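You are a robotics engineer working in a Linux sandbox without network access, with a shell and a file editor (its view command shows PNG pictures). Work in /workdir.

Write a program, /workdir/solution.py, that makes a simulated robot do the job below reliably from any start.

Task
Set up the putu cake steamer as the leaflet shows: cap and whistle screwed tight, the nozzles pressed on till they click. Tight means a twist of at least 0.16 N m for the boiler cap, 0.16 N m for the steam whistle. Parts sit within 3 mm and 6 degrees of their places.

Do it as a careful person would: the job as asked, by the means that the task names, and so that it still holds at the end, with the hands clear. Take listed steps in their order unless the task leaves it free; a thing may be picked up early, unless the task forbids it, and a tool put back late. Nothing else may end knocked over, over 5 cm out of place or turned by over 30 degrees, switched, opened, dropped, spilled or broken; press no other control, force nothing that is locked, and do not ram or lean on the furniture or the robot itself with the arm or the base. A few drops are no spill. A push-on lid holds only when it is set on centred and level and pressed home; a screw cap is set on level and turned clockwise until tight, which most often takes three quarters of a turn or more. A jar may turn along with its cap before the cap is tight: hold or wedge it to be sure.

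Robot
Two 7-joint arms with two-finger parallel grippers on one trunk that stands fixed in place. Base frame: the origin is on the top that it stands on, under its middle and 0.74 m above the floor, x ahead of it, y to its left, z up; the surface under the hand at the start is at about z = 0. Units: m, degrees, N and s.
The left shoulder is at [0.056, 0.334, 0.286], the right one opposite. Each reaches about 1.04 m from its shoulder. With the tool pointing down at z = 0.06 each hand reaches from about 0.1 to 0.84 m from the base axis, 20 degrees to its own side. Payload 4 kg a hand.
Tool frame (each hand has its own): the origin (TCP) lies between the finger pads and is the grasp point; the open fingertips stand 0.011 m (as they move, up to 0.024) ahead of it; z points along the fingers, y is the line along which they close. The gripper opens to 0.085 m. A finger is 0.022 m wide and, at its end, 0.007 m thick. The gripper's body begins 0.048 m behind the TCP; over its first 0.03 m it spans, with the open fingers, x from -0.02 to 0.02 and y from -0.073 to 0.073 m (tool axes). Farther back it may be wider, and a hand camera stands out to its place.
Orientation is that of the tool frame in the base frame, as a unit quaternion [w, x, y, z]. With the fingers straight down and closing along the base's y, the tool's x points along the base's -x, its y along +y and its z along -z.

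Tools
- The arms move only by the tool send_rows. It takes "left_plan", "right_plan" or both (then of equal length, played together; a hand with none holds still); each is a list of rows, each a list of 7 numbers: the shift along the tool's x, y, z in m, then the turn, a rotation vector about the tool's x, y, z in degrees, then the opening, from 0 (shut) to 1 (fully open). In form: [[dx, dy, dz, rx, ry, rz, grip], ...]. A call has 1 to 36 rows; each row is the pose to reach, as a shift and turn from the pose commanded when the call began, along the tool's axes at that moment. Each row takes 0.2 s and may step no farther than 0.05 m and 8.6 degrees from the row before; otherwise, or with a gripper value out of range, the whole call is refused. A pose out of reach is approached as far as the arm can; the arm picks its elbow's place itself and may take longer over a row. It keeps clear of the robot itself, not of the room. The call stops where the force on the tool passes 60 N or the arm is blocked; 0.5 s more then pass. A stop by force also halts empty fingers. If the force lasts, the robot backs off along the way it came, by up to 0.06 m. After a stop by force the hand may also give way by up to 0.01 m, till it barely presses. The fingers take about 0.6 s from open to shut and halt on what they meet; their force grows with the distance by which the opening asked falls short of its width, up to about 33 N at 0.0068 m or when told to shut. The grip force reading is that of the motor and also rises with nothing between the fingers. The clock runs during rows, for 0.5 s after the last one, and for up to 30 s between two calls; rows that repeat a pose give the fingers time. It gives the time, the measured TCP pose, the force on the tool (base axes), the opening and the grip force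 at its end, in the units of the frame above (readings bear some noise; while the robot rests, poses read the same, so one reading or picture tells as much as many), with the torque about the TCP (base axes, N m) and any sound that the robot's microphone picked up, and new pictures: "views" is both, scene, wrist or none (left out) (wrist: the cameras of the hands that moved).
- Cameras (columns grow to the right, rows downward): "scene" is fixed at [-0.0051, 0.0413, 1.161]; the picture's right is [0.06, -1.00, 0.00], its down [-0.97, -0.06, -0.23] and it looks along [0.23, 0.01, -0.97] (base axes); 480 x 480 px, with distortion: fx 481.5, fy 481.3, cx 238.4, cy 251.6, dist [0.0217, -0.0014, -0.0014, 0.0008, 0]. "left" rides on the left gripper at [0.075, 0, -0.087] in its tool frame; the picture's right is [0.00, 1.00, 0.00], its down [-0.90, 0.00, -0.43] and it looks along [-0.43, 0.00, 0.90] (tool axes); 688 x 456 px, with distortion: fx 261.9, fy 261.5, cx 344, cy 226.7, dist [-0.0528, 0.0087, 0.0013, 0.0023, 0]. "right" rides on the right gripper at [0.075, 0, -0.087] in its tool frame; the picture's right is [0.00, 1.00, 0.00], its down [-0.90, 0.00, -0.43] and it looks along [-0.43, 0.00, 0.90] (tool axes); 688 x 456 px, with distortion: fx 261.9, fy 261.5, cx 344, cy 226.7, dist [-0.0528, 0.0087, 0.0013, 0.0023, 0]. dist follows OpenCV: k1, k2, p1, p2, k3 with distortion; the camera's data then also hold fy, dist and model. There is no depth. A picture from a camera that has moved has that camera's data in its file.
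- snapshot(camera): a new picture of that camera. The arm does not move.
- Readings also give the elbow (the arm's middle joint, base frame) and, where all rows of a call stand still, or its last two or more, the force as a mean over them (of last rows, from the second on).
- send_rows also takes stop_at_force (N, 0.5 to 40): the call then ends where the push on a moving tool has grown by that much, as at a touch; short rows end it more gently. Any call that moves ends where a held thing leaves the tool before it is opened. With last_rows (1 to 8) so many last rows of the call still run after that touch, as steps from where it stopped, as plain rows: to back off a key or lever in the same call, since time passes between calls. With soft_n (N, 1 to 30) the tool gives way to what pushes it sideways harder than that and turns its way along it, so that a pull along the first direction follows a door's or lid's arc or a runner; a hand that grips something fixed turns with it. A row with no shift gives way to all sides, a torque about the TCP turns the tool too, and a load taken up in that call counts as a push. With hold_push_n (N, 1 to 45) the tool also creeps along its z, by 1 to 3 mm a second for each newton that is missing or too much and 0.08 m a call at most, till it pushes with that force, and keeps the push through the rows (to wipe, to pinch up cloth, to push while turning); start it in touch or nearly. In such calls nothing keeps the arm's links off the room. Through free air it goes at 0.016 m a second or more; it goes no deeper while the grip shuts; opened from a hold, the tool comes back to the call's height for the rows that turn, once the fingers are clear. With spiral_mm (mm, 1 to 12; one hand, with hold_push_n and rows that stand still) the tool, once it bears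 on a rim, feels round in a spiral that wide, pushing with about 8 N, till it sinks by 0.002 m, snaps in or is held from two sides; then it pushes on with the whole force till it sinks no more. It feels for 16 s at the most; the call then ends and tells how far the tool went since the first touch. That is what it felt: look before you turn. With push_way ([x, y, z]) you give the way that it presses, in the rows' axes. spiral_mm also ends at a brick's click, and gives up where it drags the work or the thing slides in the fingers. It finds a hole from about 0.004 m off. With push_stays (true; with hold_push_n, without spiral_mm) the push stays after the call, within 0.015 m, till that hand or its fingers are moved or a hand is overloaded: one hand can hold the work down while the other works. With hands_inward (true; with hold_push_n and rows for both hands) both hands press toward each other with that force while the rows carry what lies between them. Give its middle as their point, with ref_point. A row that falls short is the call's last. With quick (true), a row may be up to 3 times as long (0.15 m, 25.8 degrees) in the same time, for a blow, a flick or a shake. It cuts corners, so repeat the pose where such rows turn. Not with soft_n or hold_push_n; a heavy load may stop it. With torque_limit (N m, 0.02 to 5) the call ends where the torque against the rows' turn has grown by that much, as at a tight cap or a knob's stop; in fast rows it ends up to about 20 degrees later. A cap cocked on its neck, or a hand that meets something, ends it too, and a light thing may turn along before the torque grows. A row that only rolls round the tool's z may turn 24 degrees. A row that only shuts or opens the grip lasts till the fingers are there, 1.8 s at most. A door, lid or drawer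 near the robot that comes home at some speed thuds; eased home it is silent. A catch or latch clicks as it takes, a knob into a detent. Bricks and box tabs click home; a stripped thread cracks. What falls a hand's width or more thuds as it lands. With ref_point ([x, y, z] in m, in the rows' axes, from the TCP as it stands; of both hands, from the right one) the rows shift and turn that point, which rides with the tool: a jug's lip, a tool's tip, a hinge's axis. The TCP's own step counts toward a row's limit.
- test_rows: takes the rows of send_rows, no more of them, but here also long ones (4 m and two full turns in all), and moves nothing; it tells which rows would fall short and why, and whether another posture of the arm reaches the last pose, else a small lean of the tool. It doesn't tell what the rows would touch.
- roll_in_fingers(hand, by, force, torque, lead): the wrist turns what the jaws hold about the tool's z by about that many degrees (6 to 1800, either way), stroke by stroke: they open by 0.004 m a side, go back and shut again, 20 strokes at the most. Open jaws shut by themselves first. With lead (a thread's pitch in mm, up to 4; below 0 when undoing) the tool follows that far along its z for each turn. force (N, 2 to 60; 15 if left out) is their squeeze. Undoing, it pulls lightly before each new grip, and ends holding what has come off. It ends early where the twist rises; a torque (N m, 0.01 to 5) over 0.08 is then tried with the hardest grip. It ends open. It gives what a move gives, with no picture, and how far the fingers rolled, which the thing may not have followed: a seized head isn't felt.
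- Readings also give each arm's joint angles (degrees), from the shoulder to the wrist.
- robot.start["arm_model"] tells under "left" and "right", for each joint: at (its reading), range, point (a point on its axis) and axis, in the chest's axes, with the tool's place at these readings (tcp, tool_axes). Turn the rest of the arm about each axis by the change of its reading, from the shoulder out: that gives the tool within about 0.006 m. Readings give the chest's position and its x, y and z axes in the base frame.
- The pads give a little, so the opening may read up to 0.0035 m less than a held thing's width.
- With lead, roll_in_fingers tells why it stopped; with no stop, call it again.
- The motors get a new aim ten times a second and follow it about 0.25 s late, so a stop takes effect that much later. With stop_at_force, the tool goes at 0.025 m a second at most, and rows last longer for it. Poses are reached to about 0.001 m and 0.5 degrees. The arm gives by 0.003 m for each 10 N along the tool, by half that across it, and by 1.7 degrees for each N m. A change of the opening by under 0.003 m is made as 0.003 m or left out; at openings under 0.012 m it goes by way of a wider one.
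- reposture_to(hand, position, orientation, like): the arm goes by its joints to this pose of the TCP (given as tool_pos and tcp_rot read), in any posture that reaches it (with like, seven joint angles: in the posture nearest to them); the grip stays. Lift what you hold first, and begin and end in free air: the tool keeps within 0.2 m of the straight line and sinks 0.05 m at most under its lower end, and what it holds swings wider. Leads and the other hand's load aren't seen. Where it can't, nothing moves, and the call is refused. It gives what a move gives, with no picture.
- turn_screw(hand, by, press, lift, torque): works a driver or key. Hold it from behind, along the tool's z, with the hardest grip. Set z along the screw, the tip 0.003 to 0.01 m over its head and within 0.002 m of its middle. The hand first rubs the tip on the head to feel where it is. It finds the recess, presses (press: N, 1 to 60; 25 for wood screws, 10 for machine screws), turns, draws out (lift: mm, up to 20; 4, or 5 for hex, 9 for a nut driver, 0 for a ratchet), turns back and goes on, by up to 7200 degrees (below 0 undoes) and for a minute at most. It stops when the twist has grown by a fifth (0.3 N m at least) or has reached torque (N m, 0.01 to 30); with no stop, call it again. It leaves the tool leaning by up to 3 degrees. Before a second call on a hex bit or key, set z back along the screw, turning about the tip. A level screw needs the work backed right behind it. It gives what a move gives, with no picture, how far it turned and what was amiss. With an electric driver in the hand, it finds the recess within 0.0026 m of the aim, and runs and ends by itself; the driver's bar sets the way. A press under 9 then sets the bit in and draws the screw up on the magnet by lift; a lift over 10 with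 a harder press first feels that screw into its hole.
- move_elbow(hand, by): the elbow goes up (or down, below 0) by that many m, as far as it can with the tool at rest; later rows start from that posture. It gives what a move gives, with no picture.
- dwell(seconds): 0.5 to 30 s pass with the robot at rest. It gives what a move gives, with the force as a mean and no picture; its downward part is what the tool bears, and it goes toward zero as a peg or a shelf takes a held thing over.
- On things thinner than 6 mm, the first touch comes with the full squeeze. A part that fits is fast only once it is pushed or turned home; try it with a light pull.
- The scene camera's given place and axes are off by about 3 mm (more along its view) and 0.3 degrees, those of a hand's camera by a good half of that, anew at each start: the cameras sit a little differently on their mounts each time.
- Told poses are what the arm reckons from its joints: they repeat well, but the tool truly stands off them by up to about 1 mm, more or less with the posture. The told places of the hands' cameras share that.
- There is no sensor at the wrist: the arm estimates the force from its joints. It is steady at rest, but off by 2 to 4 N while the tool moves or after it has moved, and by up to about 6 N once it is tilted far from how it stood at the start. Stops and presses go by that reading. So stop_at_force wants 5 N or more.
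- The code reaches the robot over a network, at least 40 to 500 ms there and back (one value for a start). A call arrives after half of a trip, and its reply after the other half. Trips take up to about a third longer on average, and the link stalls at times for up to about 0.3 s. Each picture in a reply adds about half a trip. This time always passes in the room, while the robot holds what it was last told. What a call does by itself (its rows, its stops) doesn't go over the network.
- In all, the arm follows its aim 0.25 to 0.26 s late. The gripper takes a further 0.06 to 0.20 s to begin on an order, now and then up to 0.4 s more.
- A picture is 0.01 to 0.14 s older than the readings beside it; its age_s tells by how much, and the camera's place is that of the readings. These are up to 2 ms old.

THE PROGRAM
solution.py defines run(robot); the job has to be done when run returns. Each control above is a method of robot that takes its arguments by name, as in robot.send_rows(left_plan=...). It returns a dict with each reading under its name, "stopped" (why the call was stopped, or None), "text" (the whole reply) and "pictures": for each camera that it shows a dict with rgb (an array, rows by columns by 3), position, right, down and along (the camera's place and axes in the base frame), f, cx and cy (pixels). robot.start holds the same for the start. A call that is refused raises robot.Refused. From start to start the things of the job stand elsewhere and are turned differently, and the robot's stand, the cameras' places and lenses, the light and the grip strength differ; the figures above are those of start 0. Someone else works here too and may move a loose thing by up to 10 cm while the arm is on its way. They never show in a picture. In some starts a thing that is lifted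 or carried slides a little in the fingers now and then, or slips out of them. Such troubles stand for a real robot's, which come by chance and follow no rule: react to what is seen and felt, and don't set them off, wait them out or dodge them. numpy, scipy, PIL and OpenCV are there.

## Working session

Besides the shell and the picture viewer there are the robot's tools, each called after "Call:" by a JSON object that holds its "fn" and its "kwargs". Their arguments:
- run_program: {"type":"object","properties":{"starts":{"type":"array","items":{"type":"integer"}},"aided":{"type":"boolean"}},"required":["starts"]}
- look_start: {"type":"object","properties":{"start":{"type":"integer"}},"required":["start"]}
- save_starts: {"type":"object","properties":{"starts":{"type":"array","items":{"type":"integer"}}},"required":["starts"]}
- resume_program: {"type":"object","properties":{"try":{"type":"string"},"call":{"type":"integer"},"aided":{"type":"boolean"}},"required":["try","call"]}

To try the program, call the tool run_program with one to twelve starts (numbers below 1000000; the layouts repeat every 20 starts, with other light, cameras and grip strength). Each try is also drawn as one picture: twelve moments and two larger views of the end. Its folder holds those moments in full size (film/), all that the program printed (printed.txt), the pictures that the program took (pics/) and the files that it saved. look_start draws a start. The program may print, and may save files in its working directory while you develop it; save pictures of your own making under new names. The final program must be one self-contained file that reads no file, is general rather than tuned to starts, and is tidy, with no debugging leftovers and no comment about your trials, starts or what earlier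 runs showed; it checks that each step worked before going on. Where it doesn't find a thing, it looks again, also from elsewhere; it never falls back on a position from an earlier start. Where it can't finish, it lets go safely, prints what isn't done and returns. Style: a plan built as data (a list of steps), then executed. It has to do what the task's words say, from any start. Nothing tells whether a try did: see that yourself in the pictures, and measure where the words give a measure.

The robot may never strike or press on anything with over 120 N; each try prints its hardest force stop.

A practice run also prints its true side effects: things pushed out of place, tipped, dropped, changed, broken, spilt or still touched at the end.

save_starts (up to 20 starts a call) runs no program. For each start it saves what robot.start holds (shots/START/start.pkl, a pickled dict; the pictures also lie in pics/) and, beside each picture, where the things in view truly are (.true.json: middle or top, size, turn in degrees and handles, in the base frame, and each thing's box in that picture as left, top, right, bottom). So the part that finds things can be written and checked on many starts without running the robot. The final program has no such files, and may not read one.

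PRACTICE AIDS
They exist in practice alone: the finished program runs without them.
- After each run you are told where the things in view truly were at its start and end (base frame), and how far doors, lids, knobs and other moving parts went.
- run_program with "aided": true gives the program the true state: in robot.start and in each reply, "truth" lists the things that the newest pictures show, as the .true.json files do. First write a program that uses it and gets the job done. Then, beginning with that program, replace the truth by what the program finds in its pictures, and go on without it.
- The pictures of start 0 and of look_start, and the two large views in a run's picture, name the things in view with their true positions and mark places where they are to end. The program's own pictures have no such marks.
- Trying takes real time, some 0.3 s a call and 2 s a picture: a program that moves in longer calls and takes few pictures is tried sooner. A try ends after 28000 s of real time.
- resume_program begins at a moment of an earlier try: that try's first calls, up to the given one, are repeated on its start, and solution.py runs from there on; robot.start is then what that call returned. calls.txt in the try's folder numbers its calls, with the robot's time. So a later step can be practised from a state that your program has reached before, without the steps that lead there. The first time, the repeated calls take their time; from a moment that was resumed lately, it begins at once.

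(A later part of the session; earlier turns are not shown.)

Call:
{"fn": "run_program", "kwargs": {"starts": [5,8,9,10,12,13], "aided": true}}

```text
start 5: the program ran to its end; ended at 1257 s after 452 calls; force stops 0; side effects: none; picture: runs/025_start5/film.png
truly, at the start (base frame, m): steamer boiler middle [0.264, 0.088, 0.068], turned -180.0 degrees; sieve disc middle [0.132, -0.126, 0.006], turned 101.0 degrees; green bamboo tube middle [0.339, -0.18, 0.042], turned 154.0 degrees; sieve disc middle [0.129, -0.221, 0.006], turned 125.0 degrees; yellow bamboo tube middle [0.413, -0.095, 0.042], turned 9.0 degrees; sieve disc middle [0.24, -0.253, 0.01], turned -180.0 degrees; green bamboo tube middle [0.413, -0.172, 0.042], turned -25.0 degrees; sieve disc middle [0.279, -0.32, 0.01], turned 131.0 degrees; yellow bamboo tube middle [0.42, -0.305, 0.042], turned -114.0 degrees; boiler cap middle [0.426, 0.432, 0.012], turned 58.0 degrees; steam whistle middle [0.364, 0.507, 0.019], turned -92.0 degrees; steam nozzle middle [0.244, 0.464, 0.022], turned -66.0 degrees; steam nozzle middle [0.359, 0.274, 0.022], turned -2.0 degrees; steam nozzle middle [0.227, 0.25, 0.023], turned -92.0 degrees; steam nozzle middle [0.332, 0.351, 0.022], turned -150.0 degrees; steamer leaflet middle [0.583, 0.376, 0.133], turned -91.0 degrees
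truly, at the end (base frame, m): steamer boiler middle [0.262, 0.088, 0.068], turned -180.0 degrees; green bamboo tube middle [0.23, 0.129, 0.174], turned 169.0 degrees; sieve disc middle [0.293, 0.13, 0.142], turned 60.0 degrees; yellow bamboo tube middle [0.293, 0.13, 0.174], turned 24.0 degrees; green bamboo tube middle [0.354, 0.131, 0.174], turned -10.0 degrees; yellow bamboo tube middle [0.168, 0.128, 0.174], turned -54.0 degrees; boiler cap middle [0.337, 0.043, 0.131], turned -62.0 degrees; steam whistle middle [0.187, 0.042, 0.154], turned 47.0 degrees; steam nozzle middle [0.231, 0.13, 0.133], turned -79.0 degrees; steam nozzle middle [0.355, 0.13, 0.133], turned -17.0 degrees; steam nozzle middle [0.169, 0.129, 0.133], turned -99.0 degrees; steam nozzle middle [0.293, 0.13, 0.133], turned 131.0 degrees; white tray middle [0.321, 0.396, 0.007], turned -92.0 degrees; black tray middle [0.315, -0.22, 0.007], turned -90.0 degrees
the sieve disc slipped out of the fingers; looking for it
The steamer is set up.

start 8: the program ran to its end; ended at 913 s after 396 calls; force stops 0; side effects: none; picture: runs/025_start8/film.png
truly, at the start (base frame, m): steamer boiler middle [0.334, -0.071, 0.068], turned -179.0 degrees; sieve disc middle [0.139, -0.299, 0.006], turned -157.0 degrees; green bamboo tube middle [0.377, -0.278, 0.042], turned 10.0 degrees; sieve disc middle [0.218, -0.312, 0.01], turned 95.0 degrees; yellow bamboo tube middle [0.355, -0.418, 0.042], turned -92.0 degrees; sieve disc middle [0.272, -0.371, 0.01], turned 150.0 degrees; green bamboo tube middle [0.416, -0.364, 0.042], turned 24.0 degrees; sieve disc middle [0.268, -0.477, 0.01], turned -176.0 degrees; yellow bamboo tube middle [0.368, -0.495, 0.042], turned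 174.0 degrees; boiler cap middle [0.406, 0.27, 0.012], turned 64.0 degrees; steam whistle middle [0.301, 0.427, 0.012], turned 167.0 degrees; steam nozzle middle [0.24, 0.34, 0.022], turned 180.0 degrees; steam nozzle middle [0.397, 0.404, 0.019], turned -50.0 degrees; steam nozzle middle [0.236, 0.116, 0.022], turned 70.0 degrees; steam nozzle middle [0.386, 0.114, 0.022], turned 51.0 degrees; steamer leaflet middle [0.603, 0.165, 0.133], turned -91.0 degrees
truly, at the end (base frame, m): steamer boiler middle [0.334, -0.071, 0.068], turned -179.0 degrees; sieve disc middle [0.364, -0.028, 0.142], turned 172.0 degrees; green bamboo tube middle [0.425, -0.026, 0.174], turned 60.0 degrees; sieve disc middle [0.425, -0.026, 0.142], turned 75.0 degrees; yellow bamboo tube middle [0.364, -0.027, 0.174], turned 14.0 degrees; sieve disc middle [0.302, -0.029, 0.142], turned 150.0 degrees; green bamboo tube middle [0.302, -0.028, 0.174], turned 119.0 degrees; sieve disc middle [0.24, -0.03, 0.142], turned -104.0 degrees; yellow bamboo tube middle [0.24, -0.029, 0.174], turned -51.0 degrees; boiler cap middle [0.41, -0.114, 0.131], turned 65.0 degrees; steam whistle middle [0.26, -0.117, 0.154], turned -56.0 degrees; steam nozzle middle [0.302, -0.029, 0.133], turned -151.0 degrees; steam nozzle middle [0.24, -0.031, 0.133], turned -156.0 degrees; steam nozzle middle [0.364, -0.028, 0.133], turned 10.0 degrees; steam nozzle middle [0.426, -0.027, 0.133], turned 23.0 degrees; black tray middle [0.336, -0.373, 0.007], turned -86.0 degrees
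The steamer is set up.

start 9: the program ran to its end; ended at 785 s after 338 calls; force stops 0; side effects: none; picture: runs/025_start9/film.png
truly, at the start (base frame, m): steamer boiler middle [0.241, 0.091, 0.068], turned -175.0 degrees; sieve disc middle [0.227, -0.152, 0.01], turned 31.0 degrees; green bamboo tube middle [0.405, -0.128, 0.042], turned 162.0 degrees; sieve disc middle [0.123, -0.186, 0.006], turned -160.0 degrees; yellow bamboo tube middle [0.426, -0.343, 0.042], turned 180.0 degrees; sieve disc middle [0.198, -0.254, 0.01], turned 15.0 degrees; green bamboo tube middle [0.317, -0.286, 0.042], turned 127.0 degrees; sieve disc middle [0.321, -0.118, 0.01], turned 159.0 degrees; yellow bamboo tube middle [0.331, -0.201, 0.042], turned 107.0 degrees; boiler cap middle [0.351, 0.504, 0.012], turned -140.0 degrees; steam whistle middle [0.422, 0.377, 0.016], turned -92.0 degrees; steam nozzle middle [0.24, 0.49, 0.022], turned 180.0 degrees; steam nozzle middle [0.284, 0.381, 0.022], turned -157.0 degrees; steam nozzle middle [0.245, 0.294, 0.022], turned 176.0 degrees; steam nozzle middle [0.395, 0.266, 0.022], turned -40.0 degrees; steamer leaflet middle [0.584, 0.31, 0.133], turned -88.0 degrees
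truly, at the end (base frame, m): steamer boiler middle [0.241, 0.091, 0.068], turned -175.0 degrees; sieve disc middle [0.267, 0.135, 0.142], turned 1.0 degrees; green bamboo tube middle [0.329, 0.14, 0.174], turned 162.0 degrees; yellow bamboo tube middle [0.143, 0.126, 0.174], turned -90.0 degrees; green bamboo tube middle [0.205, 0.131, 0.174], turned 158.0 degrees; yellow bamboo tube middle [0.267, 0.135, 0.174], turned 151.0 degrees; boiler cap middle [0.319, 0.052, 0.131], turned 87.0 degrees; steam whistle middle [0.17, 0.039, 0.154], turned -61.0 degrees; steam nozzle middle [0.144, 0.125, 0.133], turned 105.0 degrees; steam nozzle middle [0.206, 0.13, 0.133], turned 173.0 degrees; steam nozzle middle [0.268, 0.135, 0.133], turned 176.0 degrees; steam nozzle middle [0.33, 0.14, 0.133], turned -25.0 degrees; white tray middle [0.315, 0.39, 0.007], turned -90.0 degrees; black tray middle [0.315, -0.22, 0.007], turned -90.0 degrees
The steamer is set up.

start 10: the program ran to its end; ended at 842 s after 347 calls; force stops 0; side effects: none; picture: runs/025_start10/film.png
truly, at the start (base frame, m): steamer boiler middle [0.24, 0.063, 0.068], turned -7.0 degrees; sieve disc middle [0.09, -0.167, 0.006], turned 121.0 degrees; green bamboo tube middle [0.284, -0.105, 0.042], turned 127.0 degrees; sieve disc middle [0.208, -0.181, 0.01], turned -13.0 degrees; yellow bamboo tube middle [0.39, -0.234, 0.042], turned -116.0 degrees; sieve disc middle [0.289, -0.168, 0.01], turned 104.0 degrees; green bamboo tube middle [0.312, -0.254, 0.042], turned 33.0 degrees; sieve disc middle [0.236, -0.301, 0.01], turned -79.0 degrees; yellow bamboo tube middle [0.302, -0.336, 0.042], turned -150.0 degrees; boiler cap middle [0.407, 0.395, 0.012], turned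 69.0 degrees; steam whistle middle [0.398, 0.589, 0.012], turned 72.0 degrees; steam nozzle middle [0.24, 0.49, 0.022], turned 180.0 degrees; steam nozzle middle [0.293, 0.57, 0.018], turned -49.0 degrees; steam nozzle middle [0.24, 0.356, 0.022], turned 180.0 degrees; steam nozzle middle [0.424, 0.306, 0.022], turned 103.0 degrees; steamer leaflet middle [0.57, 0.448, 0.133], turned -89.0 degrees
truly, at the end (base frame, m): steamer boiler middle [0.24, 0.063, 0.068], turned -7.0 degrees; sieve disc middle [0.329, 0.011, 0.142], turned 46.0 degrees; green bamboo tube middle [0.143, 0.033, 0.174], turned 172.0 degrees; yellow bamboo tube middle [0.206, 0.027, 0.174], turned -86.0 degrees; green bamboo tube middle [0.266, 0.019, 0.174], turned 28.0 degrees; yellow bamboo tube middle [0.327, 0.011, 0.174], turned -136.0 degrees; boiler cap middle [0.171, 0.116, 0.131], turned -34.0 degrees; steam whistle middle [0.32, 0.099, 0.154], turned 53.0 degrees; steam nozzle middle [0.266, 0.018, 0.133], turned 121.0 degrees; steam nozzle middle [0.328, 0.011, 0.133], turned -154.0 degrees; steam nozzle middle [0.143, 0.032, 0.133], turned 166.0 degrees; white tray middle [0.315, 0.39, 0.007], turned -90.0 degrees; black tray middle [0.315, -0.22, 0.007], turned -90.0 degrees
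The steamer is set up.

start 12: the program ran to its end; ended at 879 s after 380 calls; force stops 0; side effects: none; picture: runs/025_start12/film.png
truly, at the start (base frame, m): steamer boiler middle [0.361, 0.086, 0.068], turned -94.0 degrees; sieve disc middle [0.257, -0.263, 0.01], turned -149.0 degrees; green bamboo tube middle [0.33, -0.242, 0.042], turned -164.0 degrees; sieve disc middle [0.04, -0.238, 0.006], turned 131.0 degrees; yellow bamboo tube middle [0.327, -0.134, 0.042], turned 89.0 degrees; sieve disc middle [0.14, -0.244, 0.006], turned -40.0 degrees; green bamboo tube middle [0.438, -0.149, 0.042], turned 108.0 degrees; sieve disc middle [0.406, -0.323, 0.01], turned -129.0 degrees; yellow bamboo tube middle [0.448, -0.252, 0.042], turned 107.0 degrees; boiler cap middle [0.308, 0.499, 0.012], turned 123.0 degrees; steam whistle middle [0.424, 0.369, 0.016], turned -105.0 degrees; steam nozzle middle [0.24, 0.49, 0.022], turned 180.0 degrees; steam nozzle middle [0.411, 0.487, 0.022], turned 141.0 degrees; steam nozzle middle [0.237, 0.304, 0.022], turned 32.0 degrees; steam nozzle middle [0.403, 0.268, 0.022], turned 167.0 degrees; steamer leaflet middle [0.602, 0.44, 0.133], turned -94.0 degrees
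truly, at the end (base frame, m): steamer boiler middle [0.361, 0.086, 0.068], turned -94.0 degrees; sieve disc middle [0.324, 0.182, 0.142], turned 166.0 degrees; green bamboo tube middle [0.318, 0.058, 0.174], turned -164.0 degrees; yellow bamboo tube middle [0.322, 0.12, 0.174], turned 105.0 degrees; sieve disc middle [0.321, 0.12, 0.142], turned -114.0 degrees; green bamboo tube middle [0.324, 0.183, 0.174], turned 157.0 degrees; yellow bamboo tube middle [0.313, -0.004, 0.174], turned 166.0 degrees; boiler cap middle [0.41, 0.158, 0.131], turned 93.0 degrees; steam whistle middle [0.401, 0.009, 0.154], turned 35.0 degrees; steam nozzle middle [0.317, 0.058, 0.133], turned -178.0 degrees; steam nozzle middle [0.313, -0.004, 0.133], turned 50.0 degrees; steam nozzle middle [0.321, 0.12, 0.133], turned 77.0 degrees; steam nozzle middle [0.325, 0.182, 0.133], turned 122.0 degrees; white tray middle [0.315, 0.39, 0.007], turned -90.0 degrees; black tray middle [0.342, -0.223, 0.007], turned -90.0 degrees
The steamer is set up.

start 13: the program ran to its end; ended at 858 s after 345 calls; force stops 0; side effects: none; picture: runs/025_start13/film.png
truly, at the start (base frame, m): steamer boiler middle [0.376, 0.085, 0.068], turned -90.0 degrees; sieve disc middle [0.233, -0.257, 0.01], turned 13.0 degrees; green bamboo tube middle [0.313, -0.11, 0.042], turned -44.0 degrees; sieve disc middle [0.125, -0.27, 0.006], turned -112.0 degrees; yellow bamboo tube middle [0.366, -0.272, 0.042], turned 139.0 degrees; sieve disc middle [0.164, -0.189, 0.006], turned 96.0 degrees; green bamboo tube middle [0.373, -0.182, 0.042], turned -19.0 degrees; sieve disc middle [0.244, -0.342, 0.01], turned 82.0 degrees; yellow bamboo tube middle [0.305, -0.191, 0.042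], turned -68.0 degrees; boiler cap middle [0.342, 0.509, 0.012], turned -139.0 degrees; steam whistle middle [0.432, 0.469, 0.016], turned -82.0 degrees; steam nozzle middle [0.24, 0.49, 0.022], turned 180.0 degrees; steam nozzle middle [0.416, 0.263, 0.022], turned -9.0 degrees; steam nozzle middle [0.235, 0.41, 0.022], turned 49.0 degrees; steam nozzle middle [0.352, 0.258, 0.022], turned -94.0 degrees; black tray middle [0.315, -0.22, 0.007], turned -90.0 degrees
truly, at the end (base frame, m): steamer boiler middle [0.376, 0.085, 0.068], turned -90.0 degrees; sieve disc middle [0.333, 0.117, 0.142], turned -77.0 degrees; green bamboo tube middle [0.335, 0.178, 0.174], turned -29.0 degrees; sieve disc middle [0.333, 0.054, 0.142], turned 143.0 degrees; yellow bamboo tube middle [0.333, -0.007, 0.174], turned -163.0 degrees; green bamboo tube middle [0.333, 0.053, 0.174], turned -18.0 degrees; sieve disc middle [0.333, -0.009, 0.142], turned 82.0 degrees; yellow bamboo tube middle [0.333, 0.117, 0.174], turned -82.0 degrees; boiler cap middle [0.421, 0.16, 0.131], turned -169.0 degrees; steam whistle middle [0.42, 0.01, 0.154], turned 76.0 degrees; steam nozzle middle [0.333, -0.008, 0.133], turned 17.0 degrees; steam nozzle middle [0.334, 0.116, 0.133], turned -10.0 degrees; steam nozzle middle [0.333, 0.054, 0.133], turned 64.0 degrees; steam nozzle middle [0.334, 0.178, 0.133], turned -124.0 degrees; white tray middle [0.315, 0.39, 0.007], turned -90.0 degrees; black tray middle [0.315, -0.22, 0.007], turned -90.0 degrees
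The steamer is set up.
```

Call:
{"fn": "run_program", "kwargs": {"starts": [15,16,17,18,19,20], "aided": true}}

```text
start 15: the program ran to its end; ended at 1056 s after 413 calls; force stops 0; side effects: none; picture: runs/026_start15/film.png
truly, at the start (base frame, m): steamer boiler middle [0.34, -0.015, 0.068], turned -90.0 degrees; green bamboo tube middle [0.372, -0.297, 0.042], turned -108.0 degrees; sieve disc middle [0.269, -0.232, 0.01], turned -82.0 degrees; yellow bamboo tube middle [0.284, -0.375, 0.042], turned 70.0 degrees; sieve disc middle [0.028, -0.247, 0.006], turned 3.0 degrees; green bamboo tube middle [0.431, -0.24, 0.042], turned -78.0 degrees; sieve disc middle [0.221, -0.385, 0.01], turned -19.0 degrees; yellow bamboo tube middle [0.32, -0.442, 0.042], turned -100.0 degrees; boiler cap middle [0.353, 0.403, 0.012], turned 42.0 degrees; steam whistle middle [0.398, 0.222, 0.016], turned 159.0 degrees; steam nozzle middle [0.24, 0.39, 0.022], turned 180.0 degrees; steam nozzle middle [0.434, 0.293, 0.022], turned 56.0 degrees; steam nozzle middle [0.24, 0.186, 0.022], turned 134.0 degrees; steam nozzle middle [0.248, 0.323, 0.022], turned -91.0 degrees; steamer leaflet middle [0.592, 0.243, 0.133], turned -93.0 degrees; black tray middle [0.315, -0.32, 0.007], turned -102.0 degrees
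truly, at the end (base frame, m): steamer boiler middle [0.34, -0.015, 0.068], turned -90.0 degrees; sieve disc middle [0.298, 0.017, 0.142], turned 4.0 degrees; green bamboo tube middle [0.298, -0.046, 0.174], turned -77.0 degrees; sieve disc middle [0.298, 0.078, 0.142], turned -45.0 degrees; yellow bamboo tube middle [0.298, 0.017, 0.174], turned -169.0 degrees; green bamboo tube middle [0.299, 0.079, 0.174], turned -44.0 degrees; sieve disc middle [0.298, -0.046, 0.142], turned 16.0 degrees; yellow bamboo tube middle [0.298, -0.107, 0.174], turned -55.0 degrees; boiler cap middle [0.385, 0.06, 0.131], turned 46.0 degrees; steam whistle middle [0.385, -0.09, 0.154], turned 54.0 degrees; steam nozzle middle [0.298, -0.108, 0.133], turned -154.0 degrees; steam nozzle middle [0.298, 0.016, 0.133], turned 26.0 degrees; steam nozzle middle [0.298, 0.078, 0.133], turned 116.0 degrees; steam nozzle middle [0.298, -0.046, 0.133], turned -88.0 degrees; black tray middle [0.315, -0.32, 0.007], turned -102.0 degrees; white tray middle [0.315, 0.29, 0.007], turned -90.0 degrees
The steamer is set up.

start 16: the program ran to its end; ended at 820 s after 346 calls; force stops 0; side effects: none; picture: runs/026_start16/film.png
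truly, at the start (base frame, m): steamer boiler middle [0.342, -0.153, 0.068], turned -1.0 degrees; sieve disc middle [0.266, -0.35, 0.01], turned 102.0 degrees; green bamboo tube middle [0.36, -0.311, 0.042], turned -48.0 degrees; sieve disc middle [0.195, -0.386, 0.01], turned 13.0 degrees; yellow bamboo tube middle [0.405, -0.469, 0.042], turned 126.0 degrees; sieve disc middle [0.283, -0.433, 0.01], turned -152.0 degrees; green bamboo tube middle [0.413, -0.395, 0.042], turned -134.0 degrees; sieve disc middle [0.255, -0.513, 0.01], turned -81.0 degrees; yellow bamboo tube middle [0.328, -0.509, 0.042], turned -163.0 degrees; boiler cap middle [0.257, 0.401, 0.008], turned 106.0 degrees; steam whistle middle [0.421, 0.082, 0.015], turned 126.0 degrees; steam nozzle middle [0.24, 0.29, 0.022], turned 180.0 degrees; steam nozzle middle [0.348, 0.398, 0.018], turned 58.0 degrees; steam nozzle middle [0.243, 0.181, 0.022], turned -90.0 degrees; steam nozzle middle [0.27, 0.066, 0.022], turned -102.0 degrees; white tray middle [0.315, 0.19, 0.007], turned -90.0 degrees
truly, at the end (base frame, m): steamer boiler middle [0.342, -0.152, 0.068], turned -1.0 degrees; green bamboo tube middle [0.248, -0.192, 0.174], turned 12.0 degrees; yellow bamboo tube middle [0.311, -0.194, 0.174], turned 156.0 degrees; green bamboo tube middle [0.372, -0.194, 0.174], turned -59.0 degrees; yellow bamboo tube middle [0.434, -0.196, 0.174], turned -88.0 degrees; boiler cap middle [0.268, -0.105, 0.131], turned 136.0 degrees; steam nozzle middle [0.372, -0.194, 0.133], turned -106.0 degrees; steam nozzle middle [0.31, -0.193, 0.133], turned -164.0 degrees; steam nozzle middle [0.248, -0.192, 0.133], turned -162.0 degrees; black tray middle [0.307, -0.427, 0.007], turned -86.0 degrees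; white tray middle [0.315, 0.189, 0.007], turned -90.0 degrees
The steamer is set up.

start 17: the program ran to its end; ended at 1251 s after 392 calls; force stops 0; side effects: none; picture: runs/026_start17/film.png
truly, at the start (base frame, m): steamer boiler middle [0.281, -0.054, 0.068], turned -90.0 degrees; sieve disc middle [0.18, -0.283, 0.01], turned -161.0 degrees; green bamboo tube middle [0.311, -0.263, 0.042], turned -61.0 degrees; sieve disc middle [0.163, -0.341, 0.01], turned 102.0 degrees; yellow bamboo tube middle [0.274, -0.47, 0.042], turned 75.0 degrees; sieve disc middle [0.113, -0.405, 0.006], turned 60.0 degrees; green bamboo tube middle [0.333, -0.347, 0.042], turned 70.0 degrees; sieve disc middle [0.258, -0.39, 0.01], turned 159.0 degrees; yellow bamboo tube middle [0.372, -0.432, 0.042], turned 56.0 degrees; boiler cap middle [0.306, 0.365, 0.012], turned 158.0 degrees; steam whistle middle [0.272, 0.204, 0.016], turned 123.0 degrees; steam nozzle middle [0.19, 0.34, 0.022], turned 180.0 degrees; steam nozzle middle [0.379, 0.181, 0.022], turned 28.0 degrees; steam nozzle middle [0.19, 0.206, 0.022], turned -180.0 degrees; steam nozzle middle [0.26, 0.139, 0.022], turned -180.0 degrees; steamer leaflet middle [0.529, 0.212, 0.133], turned -90.0 degrees
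truly, at the end (base frame, m): steamer boiler middle [0.282, -0.054, 0.068], turned -90.0 degrees; sieve disc middle [0.24, 0.039, 0.142], turned 139.0 degrees; green bamboo tube middle [0.241, 0.039, 0.174], turned -46.0 degrees; sieve disc middle [0.241, -0.022, 0.142], turned 72.0 degrees; yellow bamboo tube middle [0.24, -0.147, 0.174], turned 150.0 degrees; sieve disc middle [0.24, -0.147, 0.142], turned 135.0 degrees; green bamboo tube middle [0.24, -0.085, 0.174], turned 115.0 degrees; yellow bamboo tube middle [0.241, -0.022, 0.174], turned 101.0 degrees; boiler cap middle [0.327, 0.021, 0.131], turned 138.0 degrees; steam whistle middle [0.327, -0.129, 0.154], turned -26.0 degrees; steam nozzle middle [0.24, -0.147, 0.133], turned -121.0 degrees; steam nozzle middle [0.24, -0.085, 0.133], turned -31.0 degrees; steam nozzle middle [0.24, -0.023, 0.133], turned -120.0 degrees; steam nozzle middle [0.24, 0.039, 0.133], turned 165.0 degrees; black tray middle [0.265, -0.37, 0.007], turned -90.0 degrees; white tray middle [0.265, 0.24, 0.007], turned -90.0 degrees
the fingers missed the boiler cap; trying again
The steamer is set up.

start 18: the program ran to its end; ended at 1785 s after 511 calls; force stops 0; side effects: none; picture: runs/026_start18/film.png
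truly, at the start (base frame, m): steamer boiler middle [0.342, -0.018, 0.068], turned -89.0 degrees; sieve disc middle [0.135, -0.241, 0.006], turned -140.0 degrees; green bamboo tube middle [0.337, -0.291, 0.042], turned 61.0 degrees; sieve disc middle [0.218, -0.346, 0.01], turned -117.0 degrees; yellow bamboo tube middle [0.343, -0.455, 0.042], turned 159.0 degrees; sieve disc middle [0.281, -0.357, 0.01], turned 45.0 degrees; green bamboo tube middle [0.258, -0.42, 0.042], turned 69.0 degrees; sieve disc middle [0.277, -0.205, 0.01], turned -18.0 degrees; yellow bamboo tube middle [0.416, -0.368, 0.042], turned -65.0 degrees; boiler cap middle [0.375, 0.293, 0.012], turned -4.0 degrees; steam whistle middle [0.329, 0.415, 0.016], turned 2.0 degrees; steam nozzle middle [0.239, 0.352, 0.022], turned 120.0 degrees; steam nozzle middle [0.424, 0.404, 0.022], turned 148.0 degrees; steam nozzle middle [0.235, 0.182, 0.022], turned 14.0 degrees; steam nozzle middle [0.411, 0.18, 0.022], turned -95.0 degrees; black tray middle [0.318, -0.334, 0.007], turned -91.0 degrees
truly, at the end (base frame, m): steamer boiler middle [0.342, -0.019, 0.068], turned -89.0 degrees; sieve disc middle [0.299, 0.073, 0.142], turned 132.0 degrees; green bamboo tube middle [0.299, 0.073, 0.174], turned 151.0 degrees; sieve disc middle [0.301, 0.011, 0.142], turned 123.0 degrees; yellow bamboo tube middle [0.303, -0.114, 0.174], turned -96.0 degrees; sieve disc middle [0.3, -0.051, 0.142], turned 135.0 degrees; green bamboo tube middle [0.3, -0.051, 0.174], turned 98.0 degrees; yellow bamboo tube middle [0.3, 0.011, 0.174], turned 40.0 degrees; boiler cap middle [0.386, 0.056, 0.131], turned -17.0 degrees; steam whistle middle [0.388, -0.094, 0.154], turned 48.0 degrees; steam nozzle middle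 [0.301, -0.051, 0.133], turned 178.0 degrees; steam nozzle middle [0.301, -0.113, 0.133], turned 58.0 degrees; steam nozzle middle [0.299, 0.073, 0.133], turned -46.0 degrees; steam nozzle middle [0.3, 0.011, 0.133], turned -79.0 degrees; black tray middle [0.318, -0.334, 0.007], turned -91.0 degrees; white tray middle [0.315, 0.29, 0.007], turned -90.0 degrees
the steam whistle on the stud did not get tight; trying again
the steam whistle on the stud did not get tight; trying again
the steam whistle on the stud did not get tight; trying again
The steamer is set up.

start 19: the program ran to its end; ended at 950 s after 350 calls; force stops 0; side effects: none; picture: runs/026_start19/film.png
truly, at the start (base frame, m): steamer boiler middle [0.342, -0.019, 0.068], turned -91.0 degrees; sieve disc middle [0.257, -0.229, 0.01], turned 176.0 degrees; green bamboo tube middle [0.352, -0.235, 0.042], turned 176.0 degrees; yellow bamboo tube middle [0.428, -0.402, 0.042], turned 80.0 degrees; sieve disc middle [0.211, -0.287, 0.01], turned 72.0 degrees; green bamboo tube middle [0.401, -0.331, 0.042], turned 86.0 degrees; sieve disc middle [0.425, -0.228, 0.01], turned 35.0 degrees; yellow bamboo tube middle [0.331, -0.293, 0.042], turned 15.0 degrees; boiler cap middle [0.355, 0.376, 0.012], turned -132.0 degrees; steam whistle middle [0.395, 0.257, 0.016], turned -106.0 degrees; steam nozzle middle [0.24, 0.39, 0.022], turned 180.0 degrees; steam nozzle middle [0.262, 0.319, 0.022], turned 3.0 degrees; steam nozzle middle [0.239, 0.217, 0.022], turned -37.0 degrees; steam nozzle middle [0.32, 0.242, 0.022], turned 66.0 degrees; steamer leaflet middle [0.582, 0.259, 0.133], turned -94.0 degrees; white tray middle [0.315, 0.29, 0.007], turned -90.0 degrees
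truly, at the end (base frame, m): steamer boiler middle [0.341, -0.018, 0.068], turned -90.0 degrees; sieve disc middle [0.3, 0.075, 0.142], turned 145.0 degrees; green bamboo tube middle [0.301, 0.074, 0.174], turned -159.0 degrees; sieve disc middle [0.3, -0.05, 0.142], turned -179.0 degrees; yellow bamboo tube middle [0.3, -0.112, 0.174], turned 169.0 degrees; green bamboo tube middle [0.299, -0.05, 0.174], turned 116.0 degrees; sieve disc middle [0.3, 0.013, 0.142], turned 63.0 degrees; yellow bamboo tube middle [0.302, 0.013, 0.174], turned 30.0 degrees; boiler cap middle [0.387, 0.056, 0.131], turned -161.0 degrees; steam whistle middle [0.386, -0.094, 0.154], turned 87.0 degrees; steam nozzle middle [0.299, -0.111, 0.133], turned -151.0 degrees; steam nozzle middle [0.299, -0.049, 0.133], turned -26.0 degrees; steam nozzle middle [0.3, 0.075, 0.133], turned -115.0 degrees; steam nozzle middle [0.3, 0.013, 0.133], turned 22.0 degrees; black tray middle [0.325, -0.333, 0.007], turned -94.0 degrees; white tray middle [0.315, 0.29, 0.007], turned -90.0 degrees
something is in the way of the steam nozzle; trying again
The steamer is set up.

start 20: the program ran to its end; ended at 934 s after 373 calls; force stops 0; side effects: none; picture: runs/026_start20/film.png
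truly, at the start (base frame, m): steamer boiler middle [0.27, 0.039, 0.068], turned 96.0 degrees; green bamboo tube middle [0.373, -0.16, 0.042], turned -9.0 degrees; sieve disc middle [0.221, -0.279, 0.01], turned -135.0 degrees; yellow bamboo tube middle [0.303, -0.18, 0.042], turned 23.0 degrees; sieve disc middle [0.284, -0.268, 0.01], turned -177.0 degrees; green bamboo tube middle [0.362, -0.298, 0.042], turned 113.0 degrees; sieve disc middle [0.24, -0.369, 0.01], turned -180.0 degrees; yellow bamboo tube middle [0.298, -0.361, 0.042], turned -174.0 degrees; boiler cap middle [0.412, 0.382, 0.012], turned 109.0 degrees; steam whistle middle [0.379, 0.307, 0.016], turned -112.0 degrees; steam nozzle middle [0.24, 0.44, 0.022], turned 180.0 degrees; steam nozzle middle [0.314, 0.404, 0.022], turned 81.0 degrees; steam nozzle middle [0.24, 0.306, 0.022], turned -180.0 degrees; steam nozzle middle [0.31, 0.239, 0.022], turned -180.0 degrees; steamer leaflet middle [0.596, 0.339, 0.133], turned -88.0 degrees; black tray middle [0.315, -0.27, 0.007], turned -90.0 degrees
truly, at the end (base frame, m): steamer boiler middle [0.27, 0.039, 0.068], turned 96.0 degrees; sieve disc middle [0.308, 0.073, 0.142], turned -30.0 degrees; green bamboo tube middle [0.32, -0.051, 0.174], turned 21.0 degrees; yellow bamboo tube middle [0.315, 0.011, 0.174], turned 68.0 degrees; green bamboo tube middle [0.309, 0.073, 0.174], turned 158.0 degrees; sieve disc middle [0.302, 0.136, 0.142], turned 121.0 degrees; yellow bamboo tube middle [0.302, 0.136, 0.174], turned -173.0 degrees; boiler cap middle [0.232, -0.04, 0.131], turned -9.0 degrees; steam whistle middle [0.217, 0.109, 0.154], turned 65.0 degrees; steam nozzle middle [0.302, 0.136, 0.133], turned -159.0 degrees; steam nozzle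 middle [0.308, 0.074, 0.133], turned 36.0 degrees; steam nozzle middle [0.314, 0.013, 0.133], turned 120.0 degrees; steam nozzle middle [0.321, -0.049, 0.133], turned 168.0 degrees; white tray middle [0.315, 0.34, 0.007], turned -90.0 degrees; black tray middle [0.315, -0.27, 0.007], turned -90.0 degrees
the fingers missed the steam nozzle; trying again
The steamer is set up.
```

```bash
cd /workdir/runs; grep -n -E "DONE|FAIL|FIND|DRAW|REFUSED|UNSURE" 026_start18/log.txt | cut -c1-150 | head -12; awk '/DONE boiler cap/{f=1} f' 026_start18/log.txt | grep -E "roll|way |check" | cut -c1-200 | sed -n '1,14p;25,40p' 
```

```text
77: 199.2 #53 DONE boiler cap on the neck
94: 230.1 #64 REFUSED reposture_to it found no way there; nothing moved
176: 611.0 #134 FAIL tighten the steam whistle on the stud did not get tight
236: 951.7 #188 FAIL tighten the steam whistle on the stud did not get tight
296:1292.6 #242 FAIL tighten the steam whistle on the stud did not get tight
327:1338.5 #264 DONE steam whistle on the stud
360:1375.7 #282 DONE steam nozzle on the stub 1
391:1407.0 #300 DONE steam nozzle on the stub 2
421:1443.9 #318 DONE steam nozzle on the stub 3
451:1475.2 #336 DONE steam nozzle on the stub 4
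481:1511.0 #354 DONE sieve disc on the stub 1
500:1537.3 #365 REFUSED reposture_to it found no way there; nothing moved
 199.2 #53 way left cost 7.9 yaw 180 lean -32 [0.3334, 0.4108, 0.036]  steam whistle o=[293.5, 414.9, 18.3] a=[0.995, 0.022, -0.094] TRUE err=[-0.7, -1.3, -0.0] tilt=97 yaw=60.0 cpu 1.9
 212.1 #57 way left cost 6.4 yaw 179 lean -32 [0.3328, 0.4124, 0.0373]  steam whistle o=[293.0, 416.7, 20.0] a=[0.992, 0.018, -0.122] TRUE err=[-1.3, 0.3, 0.7] tilt=97 yaw=60.0 cpu 0.5
 222.9 #62 way left cost 3.8 yaw 89 lean 65 [0.3869, -0.0697, 0.1611]    cpu 0.0
 230.1 #64 REFUSED reposture_to it found no way there; nothing moved
 239.2 #70 way left cost 3.0 yaw 89 lean 65 [0.3887, -0.0691, 0.1611]    cpu 0.0
 264.8 #77 check ok [0.0046, 0.1781, 0.3018] 0.3 TRUE err=[-0.8, 0.4, 0.3] tilt=0 yaw=62.0
 264.8 #77 way right cost 1.0 yaw -60 lean 0 [0.3882, -0.0918, 0.1516]  steam whistle o=[388.2, -91.8, 124.0] a=[0.0, 0.0, 1.0] TRUE err=[-0.8, 0.2, 0.0] tilt=0 yaw=62.0 cpu 0.2
 279.8 #83 check ok [0.1269, 0.2583, 0.119] 0.1 TRUE err=[-1.0, -0.3, -0.0] tilt=0 yaw=62.0
 279.8 #83 way right cost 0.1 yaw -60 lean 0 [0.388, -0.0924, 0.1516]  steam whistle o=[388.0, -92.4, 124.0] a=[0.0, 0.0, 1.0] TRUE err=[-1.0, -0.4, 0.0] tilt=0 yaw=62.0 cpu 0.2
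 294.1 #86     roll r {'by': 120} [0.3873, -0.0922, 0.1509] F [1.0, -0.6, 0.5] g 0.0421 q [42, 24, 8, 108, -4, 48, -32] {'fingers rolled': 120.0, 'strokes': 2}
 306.3 #88     roll r {'by': 120} [0.3874, -0.0923, 0.1509] F [1.3, -0.6, -1.0] g 0.0421 q [37, 24, 2, 108, -1, 48, -35] {'fingers rolled': 120.0, 'strokes': 2}
 318.1 #90     roll r {'by': 120} [0.3878, -0.0923, 0.15] F [0.5, -2.0, 0.0] g 0.0421 q [36, 24, 1, 108, -1, 48, -35] {'fingers rolled': 120.0, 'strokes': 2}
 330.3 #92     roll r {'by': 120} [0.3874, -0.0921, 0.1496] F [1.2, -1.3, -0.4] g 0.0421 q [35, 24, -1, 108, 1, 48, -36] {'fingers rolled': 120.0, 'strokes': 2}
 342.2 #94     roll r {'by': 120} [0.3874, -0.0922, 0.1491] F [-0.9, -1.5, -1.1] g 0.0421 q [35, 24, -1, 108, 1, 47, -37] {'fingers rolled': 120.0, 'strokes': 2}
 495.3 #116     roll r {'by': 120} [0.3881, -0.0923, 0.146] F [-0.4, -0.8, 1.5] g 0.0421 q [34, 25, -2, 108, 2, 48, -37] {'fingers rolled': 120.0, 'strokes': 2}
 509.2 #118     roll r {'by': 120} [0.388, -0.0924, 0.1466] F [1.0, -0.7, 1.0] g 0.0421 q [34, 24, -3, 109, 1, 47, -37] {'fingers rolled': 120.0, 'strokes': 2}
 523.0 #120     roll r {'by': 120} [0.3876, -0.0924, 0.1465] F [0.1, -1.4, -0.4] g 0.0416 q [34, 24, -2, 108, 2, 48, -38] {'fingers rolled': 120.0, 'strokes': 2}
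 536.8 #122     roll r {'by': 120} [0.3882, -0.0921, 0.146] F [0.4, -0.3, 1.4] g 0.0421 q [34, 24, -3, 108, 1, 47, -37] {'fingers rolled': 120.0, 'strokes': 2}
 550.8 #124     roll r {'by': 120} [0.3886, -0.092, 0.1462] F [1.0, 0.0, 1.4] g 0.0421 q [34, 25, -2, 108, 2, 48, -37] {'fingers rolled': 120.0, 'strokes': 2}
 564.5 #126     roll r {'by': 120} [0.3876, -0.0923, 0.1465] F [0.6, -1.1, -0.4] g 0.0421 q [34, 24, -3, 108, 2, 47, -38] {'fingers rolled': 120.0, 'strokes': 2}
 578.3 #128     roll r {'by': 120} [0.3887, -0.0923, 0.1458] F [1.7, -0.8, 0.3] g 0.0421 q [34, 24, -3, 108, 1, 47, -37] {'fingers rolled': 120.0, 'strokes': 2}
 591.9 #130     roll r {'by': 120} [0.3882, -0.0926, 0.1467] F [1.1, 0.0, 0.6] g 0.0421 q [34, 25, -3, 108, 2, 48, -37] {'fingers rolled': 120.0, 'strokes': 2}
 605.6 #132     roll r {'by': 120} [0.3882, -0.0926, 0.1459] F [-0.4, -0.6, 0.1] g 0.0416 q [34, 24, -3, 108, 1, 47, -37] {'fingers rolled': 120.0, 'strokes': 2}
 611.0 #134 way right cost 0.3 yaw -60 lean 0 [0.3879, -0.0926, 0.1515]  steam whistle o=[387.9, -92.6, 123.8] a=[0.0, 0.0, 1.0] TRUE err=[-1.1, -0.6, 4.8] tilt=0 yaw=48.0 cpu 0.2
 613.2 #137 check ok [-0.1405, 0.3843, 0.2103] 1.1 TRUE err=[-2.1, 1.3, 5.2] tilt=0 yaw=48.0
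 613.2 #137 way right cost 0.2 yaw -60 lean 0 [0.3873, -0.0912, 0.1516]  steam whistle o=[387.3, -91.2, 124.0] a=[0.0, 0.0, 1.0] TRUE err=[-1.7, 0.8, 5.0] tilt=0 yaw=48.0 cpu 0.2
 629.5 #140     roll r {'by': 120} [0.3898, -0.0927, 0.1515] F [-1.1, -1.4, 1.0] g 0.0421 q [34, 24, -2, 108, 1, 48, -36] {'fingers rolled': 120.0, 'strokes': 2}
 643.2 #142     roll r {'by': 120} [0.3886, -0.0921, 0.1508] F [-0.1, -0.9, 2.7] g 0.0421 q [35, 24, -2, 108, 1, 48, -37] {'fingers rolled': 120.0, 'strokes': 2}
 657.1 #144     roll r {'by': 120} [0.3887, -0.0925, 0.1506] F [0.4, -0.3, -0.8] g 0.0421 q [34, 24, -2, 108, 1, 48, -37] {'fingers rolled': 120.0, 'strokes': 2}
 670.7 #146     roll r {'by': 120} [0.3883, -0.0925, 0.1505] F [1.6, -1.1, -0.4] g 0.0421 q [34, 24, -2, 108, 1, 48, -37] {'fingers rolled': 120.0, 'strokes': 2}
```

```bash
cd /workdir/runs; grep -E "roll" 026_start18/log.txt | awk '{print $1, $8,$9,$10, $16, $NF}' | tr -d '\n' | fold -w 3000 | head -c 4500; echo; sed -n '296,327p' 026_start18/log.txt | cut -c1-420; sed -n 84,140p 026_start18/calls.txt | cut -c1-300 | head -30
```

```text
93.2 0.0574, 0.1533] F q 2}105.2 0.0572, 0.1527] F q 2}117.3 0.0571, 0.1525] F q 2}129.2 0.0571, 0.1523] F q 2}141.2 0.0565, 0.1518] F q 2}153.3 0.0579, 0.1513] F q 2}165.2 0.0575, 0.1505] F q 2}177.2 0.0575, 0.1504] F q 2}197.6 0.0575, 0.1494] F q 3}294.1 -0.0922, 0.1509] F q 2}306.3 -0.0923, 0.1509] F q 2}318.1 -0.0923, 0.15] F q 2}330.3 -0.0921, 0.1496] F q 2}342.2 -0.0922, 0.1491] F q 2}354.4 -0.0923, 0.1488] F q 2}366.3 -0.0922, 0.1489] F q 2}378.1 -0.0924, 0.1486] F q 2}390.1 -0.0924, 0.1486] F q 2}413.8 -0.092, 0.1482] F q 3}426.3 -0.0926, 0.1476] F q 2}440.2 -0.0926, 0.1474] F q 2}453.7 -0.0914, 0.1464] F q 2}467.6 -0.0925, 0.1467] F q 2}481.4 -0.0921, 0.1465] F q 2}495.3 -0.0923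, 0.146] F q 2}509.2 -0.0924, 0.1466] F q 2}523.0 -0.0924, 0.1465] F q 2}536.8 -0.0921, 0.146] F q 2}550.8 -0.092, 0.1462] F q 2}564.5 -0.0923, 0.1465] F q 2}578.3 -0.0923, 0.1458] F q 2}591.9 -0.0926, 0.1467] F q 2}605.6 -0.0926, 0.1459] F q 2}629.5 -0.0927, 0.1515] F q 2}643.2 -0.0921, 0.1508] F q 2}657.1 -0.0925, 0.1506] F q 2}670.7 -0.0925, 0.1505] F q 2}684.4 -0.0927, 0.1501] F q 2}698.2 -0.0926, 0.1496] F q 2}711.9 -0.0923, 0.1492] F q 2}725.9 -0.0928, 0.1486] F q 2}739.6 -0.0926, 0.1487] F q 2}753.3 -0.0928, 0.1482] F q 2}767.1 -0.0928, 0.1482] F q 2}781.0 -0.0927, 0.1475] F q 2}794.7 -0.0926, 0.1479] F q 2}808.4 -0.0927, 0.1476] F q 2}822.2 -0.0929, 0.1476] F q 2}836.0 -0.0925, 0.1477] F q 2}849.7 -0.0928, 0.1474] F q 2}863.7 -0.0929, 0.1472] F q 2}877.4 -0.093, 0.1472] F q 2}891.1 -0.0931, 0.1467] F q 2}904.6 -0.093, 0.1464] F q 2}918.4 -0.0931, 0.1463] F q 2}932.4 -0.093, 0.1466] F q 2}946.1 -0.0932, 0.1462] F q 2}969.6 -0.0939, 0.1507] F q 2}983.5 -0.0929, 0.1503] F q 2}997.3 -0.0931, 0.1498] F q 2}1011.0 -0.0929, 0.1497] F q 2}1024.9 -0.0934, 0.149] F q 2}1038.7 -0.0934, 0.1484] F q 2}1052.6 -0.0935, 0.1483] F q 2}1066.3 -0.0936, 0.1482] F q 2}1080.3 -0.0934, 0.148] F q 2}1093.9 -0.0933, 0.1473] F q 2}1107.6 -0.0935, 0.1473] F q 2}1121.5 -0.0935, 0.1466] F q 2}1135.3 -0.0936, 0.1462] F q 2}1149.0 -0.0945, 0.1468] F q 2}1162.7 -0.0931, 0.1462] F q 2}1176.7 -0.0933, 0.1462] F q 2}1190.4 -0.0934, 0.1464] F q 2}1204.4 -0.0929, 0.1464] F q 2}1218.1 -0.0937, 0.1462] F q 2}1231.8 -0.0937, 0.1466] F q 2}1245.8 -0.0935, 0.1458] F q 2}1259.5 -0.0935, 0.1466] F q 2}1273.2 -0.0936, 0.1465] F q 2}1287.2 -0.0937, 0.1461] F q 2}1336.9 -0.0891, 0.1525] F q 2}
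1292.6 #242 FAIL tighten the steam whistle on the stud did not get tight
1293.8 #243     send l  [0.2162, 0.3289, 0.3885] F [0.2, -0.1, 1.8] g 0.0853 q [0, -22, 0, 108, 0, 94, -29] 
1296.1 #244     repo l  [0.312, 0.2584, 0.2828] F [-1.8, -0.6, 1.5] g 0.0853 q [20, -9, -1, 120, 6, 63, -44] 
1296.1 #245 look 20 left
1298.0 #246     repo l  [0.1813, 0.2486, 0.2531] F [-1.2, -0.3, 1.3] g 0.0853 q [11, -26, -20, 134, -3, 66, -49] 
1298.0 #247 look 21 left
1299.4 #248     send r  [0.3862, -0.092, 0.2417] F [-0.8, -0.4, 1.0] g 0.0853 q [8, 21, -38, 98, 14, 65, 70] 
1302.6 #249     repo r  [0.3811, -0.0558, 0.284] F [-1.7, -1.5, 0.3] g 0.0853 q [34, 19, 0, 89, -8, 76, 112] 
1302.6 #250 look 22 right
1305.4 #251     repo r  [0.4208, -0.3158, 0.2734] F [-1.9, -1.7, 1.0] g 0.0853 q [-1, 14, 1, 97, -5, 75, 148] 
1305.4 #252 look 23 right
1307.7 #253     repo r  [0.2608, -0.3153, 0.2431] F [-1.6, -1.4, -1.0] g 0.0853 q [-3, -5, 0, 125, -5, 67, 150] 
1307.7 #254 look 24 right
1307.7 #254 way right cost 0.9 yaw -15 lean 0 [0.3867, -0.092, 0.1516]  steam whistle o=[386.7, -92.0, 124.0] a=[0.0, 0.0, 1.0] TRUE err=[-1.3, 2.0, 5.0] tilt=0 yaw=48.0 cpu 0.1
1310.1 #255     send r  [0.261, -0.3151, 0.243] F [-1.1, -2.2, -0.7] g 0.0463 q [-3, -5, 0, 125, -5, 67, 150] 
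1312.3 #256     repo l  [0.2159, 0.3291, 0.3883] F [-0.7, -0.5, 1.4] g 0.0853 q [0, -22, 0, 108, 0, 94, -49] 
1313.6 #257     repo r  [0.2616, -0.3152, 0.2832] F [-0.9, -2.2, -0.1] g 0.0463 q [-2, -8, 0, 119, -4, 76, 149] 
1315.8 #258     repo r  [0.3866, -0.0916, 0.2463] F [-0.4, -1.4, 0.2] g 0.0463 q [26, 17, -12, 98, 4, 65, 125] 
1315.8 #259 look 25 right
1315.8 #259 boiler [340.805, -19.6114, -0.0317] -89.63 sup 0.46 465 TRUE err=[-1.2, -0.6, -0.0] tilt=0 yaw=-89.0
1315.8 #259   examine steam whistle [0.385, -0.094] 0.46 TRUE err=[-3.3, 0.2, 4.9] tilt=0 yaw=48.0
1315.8 #259 check ok [-1.5861, 0.5303, -0.0498] 1.4 TRUE err=[-3.3, 0.2, 4.9] tilt=0 yaw=48.0
1315.8 #259 way right cost 0.1 yaw -15 lean 0 [0.3852, -0.0945, 0.1516]  steam whistle o=[385.2, -94.5, 124.0] a=[0.0, 0.0, 1.0] TRUE err=[-2.8, -0.5, 5.0] tilt=0 yaw=48.0 cpu 0.1
1317.2 #260     send r  [0.3854, -0.0941, 0.2463] F [0.8, -1.2, 0.0] g 0.0463 q [26, 17, -12, 99, 4, 65, 125] 
1322.0 #261     send r {'stop_at_force': 8} [0.385, -0.0944, 0.1516] F [-1.8, -2.9, 0.1] g 0.0463 q [27, 24, -12, 108, 6, 48, 123] 
1336.9 #262     roll r {'by': 120} [0.3836, -0.0891, 0.1525] F [-0.4, -1.2, 0.8] g 0.0416 q [34, 24, -3, 108, 2, 48, 86] {'stopped': 'the twist at the wrist rose to the torque asked for', 'fingers rolled': 37.0, 'strokes': 2}
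1338.5 #263     send r  [0.3829, -0.0894, 0.2478] F [0.8, -2.0, 0.1] g 0.0416 q [33, 16, -5, 99, 1, 65, 86] 
1338.5 #264 look 26 right
1338.5 #264 boiler [341.0846, -19.4815, -0.08] -89.56 sup 0.51 382 TRUE err=[-0.9, -0.5, -0.1] tilt=0 yaw=-89.0
1338.5 #264   examine steam whistle [0.387, -0.094] 0.46 TRUE err=[-1.0, 0.3, 0.1] tilt=0 yaw=48.0
1338.5 #264 check ok [0.3031, 0.4721, 0.1645] 0.4 TRUE err=[-1.0, 0.3, 0.1] tilt=0 yaw=48.0
1338.5 #264 DONE steam whistle on the stud
84 281.2 s send_rows
85 286.0 s send_rows
86 294.1 s roll_in_fingers
87 298.1 s send_rows
88 306.3 s roll_in_fingers
89 310.1 s send_rows
90 318.1 s roll_in_fingers
91 322.1 s send_rows
92 330.3 s roll_in_fingers
93 334.1 s send_rows
94 342.2 s roll_in_fingers
95 346.2 s send_rows
96 354.4 s roll_in_fingers
97 358.2 s send_rows
98 366.3 s roll_in_fingers
99 370.3 s send_rows
100 378.1 s roll_in_fingers
101 381.9 s send_rows
102 390.1 s roll_in_fingers
103 394.0 s send_rows
104 413.8 s roll_in_fingers
105 417.0 s send_rows
106 426.3 s roll_in_fingers
107 430.3 s send_rows
108 440.2 s roll_in_fingers
109 444.1 s send_rows
110 453.7 s roll_in_fingers
111 457.7 s send_rows
112 467.6 s roll_in_fingers
113 471.4 s send_rows
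```

```bash
cd /workdir/runs; for d in 024_* 025_* 026_*; do echo -n "$d: "; awk '/ roll /{n++; if($0 ~ /stopped/){match($0,/rolled.: [0-9.]+/); printf "%d(%s) ", n, substr($0,RSTART+9,RLENGTH-9); n=0}}' $d/log.txt; echo; done; grep -n -E "DONE|FAIL|FIND|DRAW|UNSURE" 026_start17/log.txt | cut -c1-150 | head -30
```

```text
024_start1: 10(1.0) 10(47.0) 
024_start11: 10(1.0) 9(87.0) 
024_start14: 9(88.0) 10(2.0) 
024_start3: 10(1.0) 10(2.0) 
024_start5: 9(87.0) 10(2.0) 
024_start7: 10(2.0) 10(21.0) 
025_start10: 9(87.0) 13(2.0) 
025_start12: 9(87.0) 10(1.0) 
025_start13: 10(2.0) 14(78.0) 
025_start5: 9(87.0) 10(11.0) 
025_start8: 10(2.0) 9(87.0) 
025_start9: 10(1.0) 9(87.0) 
026_start15: 10(2.0) 12(102.0) 
026_start16: 9(87.0) 9(80.0) 
026_start17: 10(1.0) 24(2.0) 
026_start18: 9(87.0) 73(37.0) 
026_start19: 10(1.0) 10(11.0) 
026_start20: 9(87.0) 11(76.0) 
25:  68.3 #19 FAIL take the fingers missed the boiler cap
34:  78.7 #26 FIND boiler cap ('boiler cap o=[281.9, 279.3, 4.0] a=[0.004, -0.002, 1.0]', 0, 'TRUE err=[-0.1, 0.3, 0.2] tilt=0 yaw=152.0') cpu 3
102: 253.0 #69 DONE boiler cap on the neck
213: 766.6 #153 DONE steam whistle on the stud
244: 805.0 #171 DONE steam nozzle on the stub 1
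275: 841.8 #189 DONE steam nozzle on the stub 2
305: 882.2 #207 DONE steam nozzle on the stub 3
335: 922.2 #225 DONE steam nozzle on the stub 4
366: 962.0 #243 DONE sieve disc on the stub 1
397: 999.4 #261 DONE sieve disc on the stub 2
430:1034.0 #279 DONE sieve disc on the stub 3
443:1060.1 #287 DRAW [-0.0212, -0.0212, 0.0]
473:1091.6 #303 DONE sieve disc on the stub 4
503:1124.7 #320 DONE green tube on the stub 1
535:1158.9 #338 DONE green tube on the stub 3
565:1191.5 #355 DONE yellow tube on the stub 2
594:1223.8 #372 DONE yellow tube on the stub 4
```

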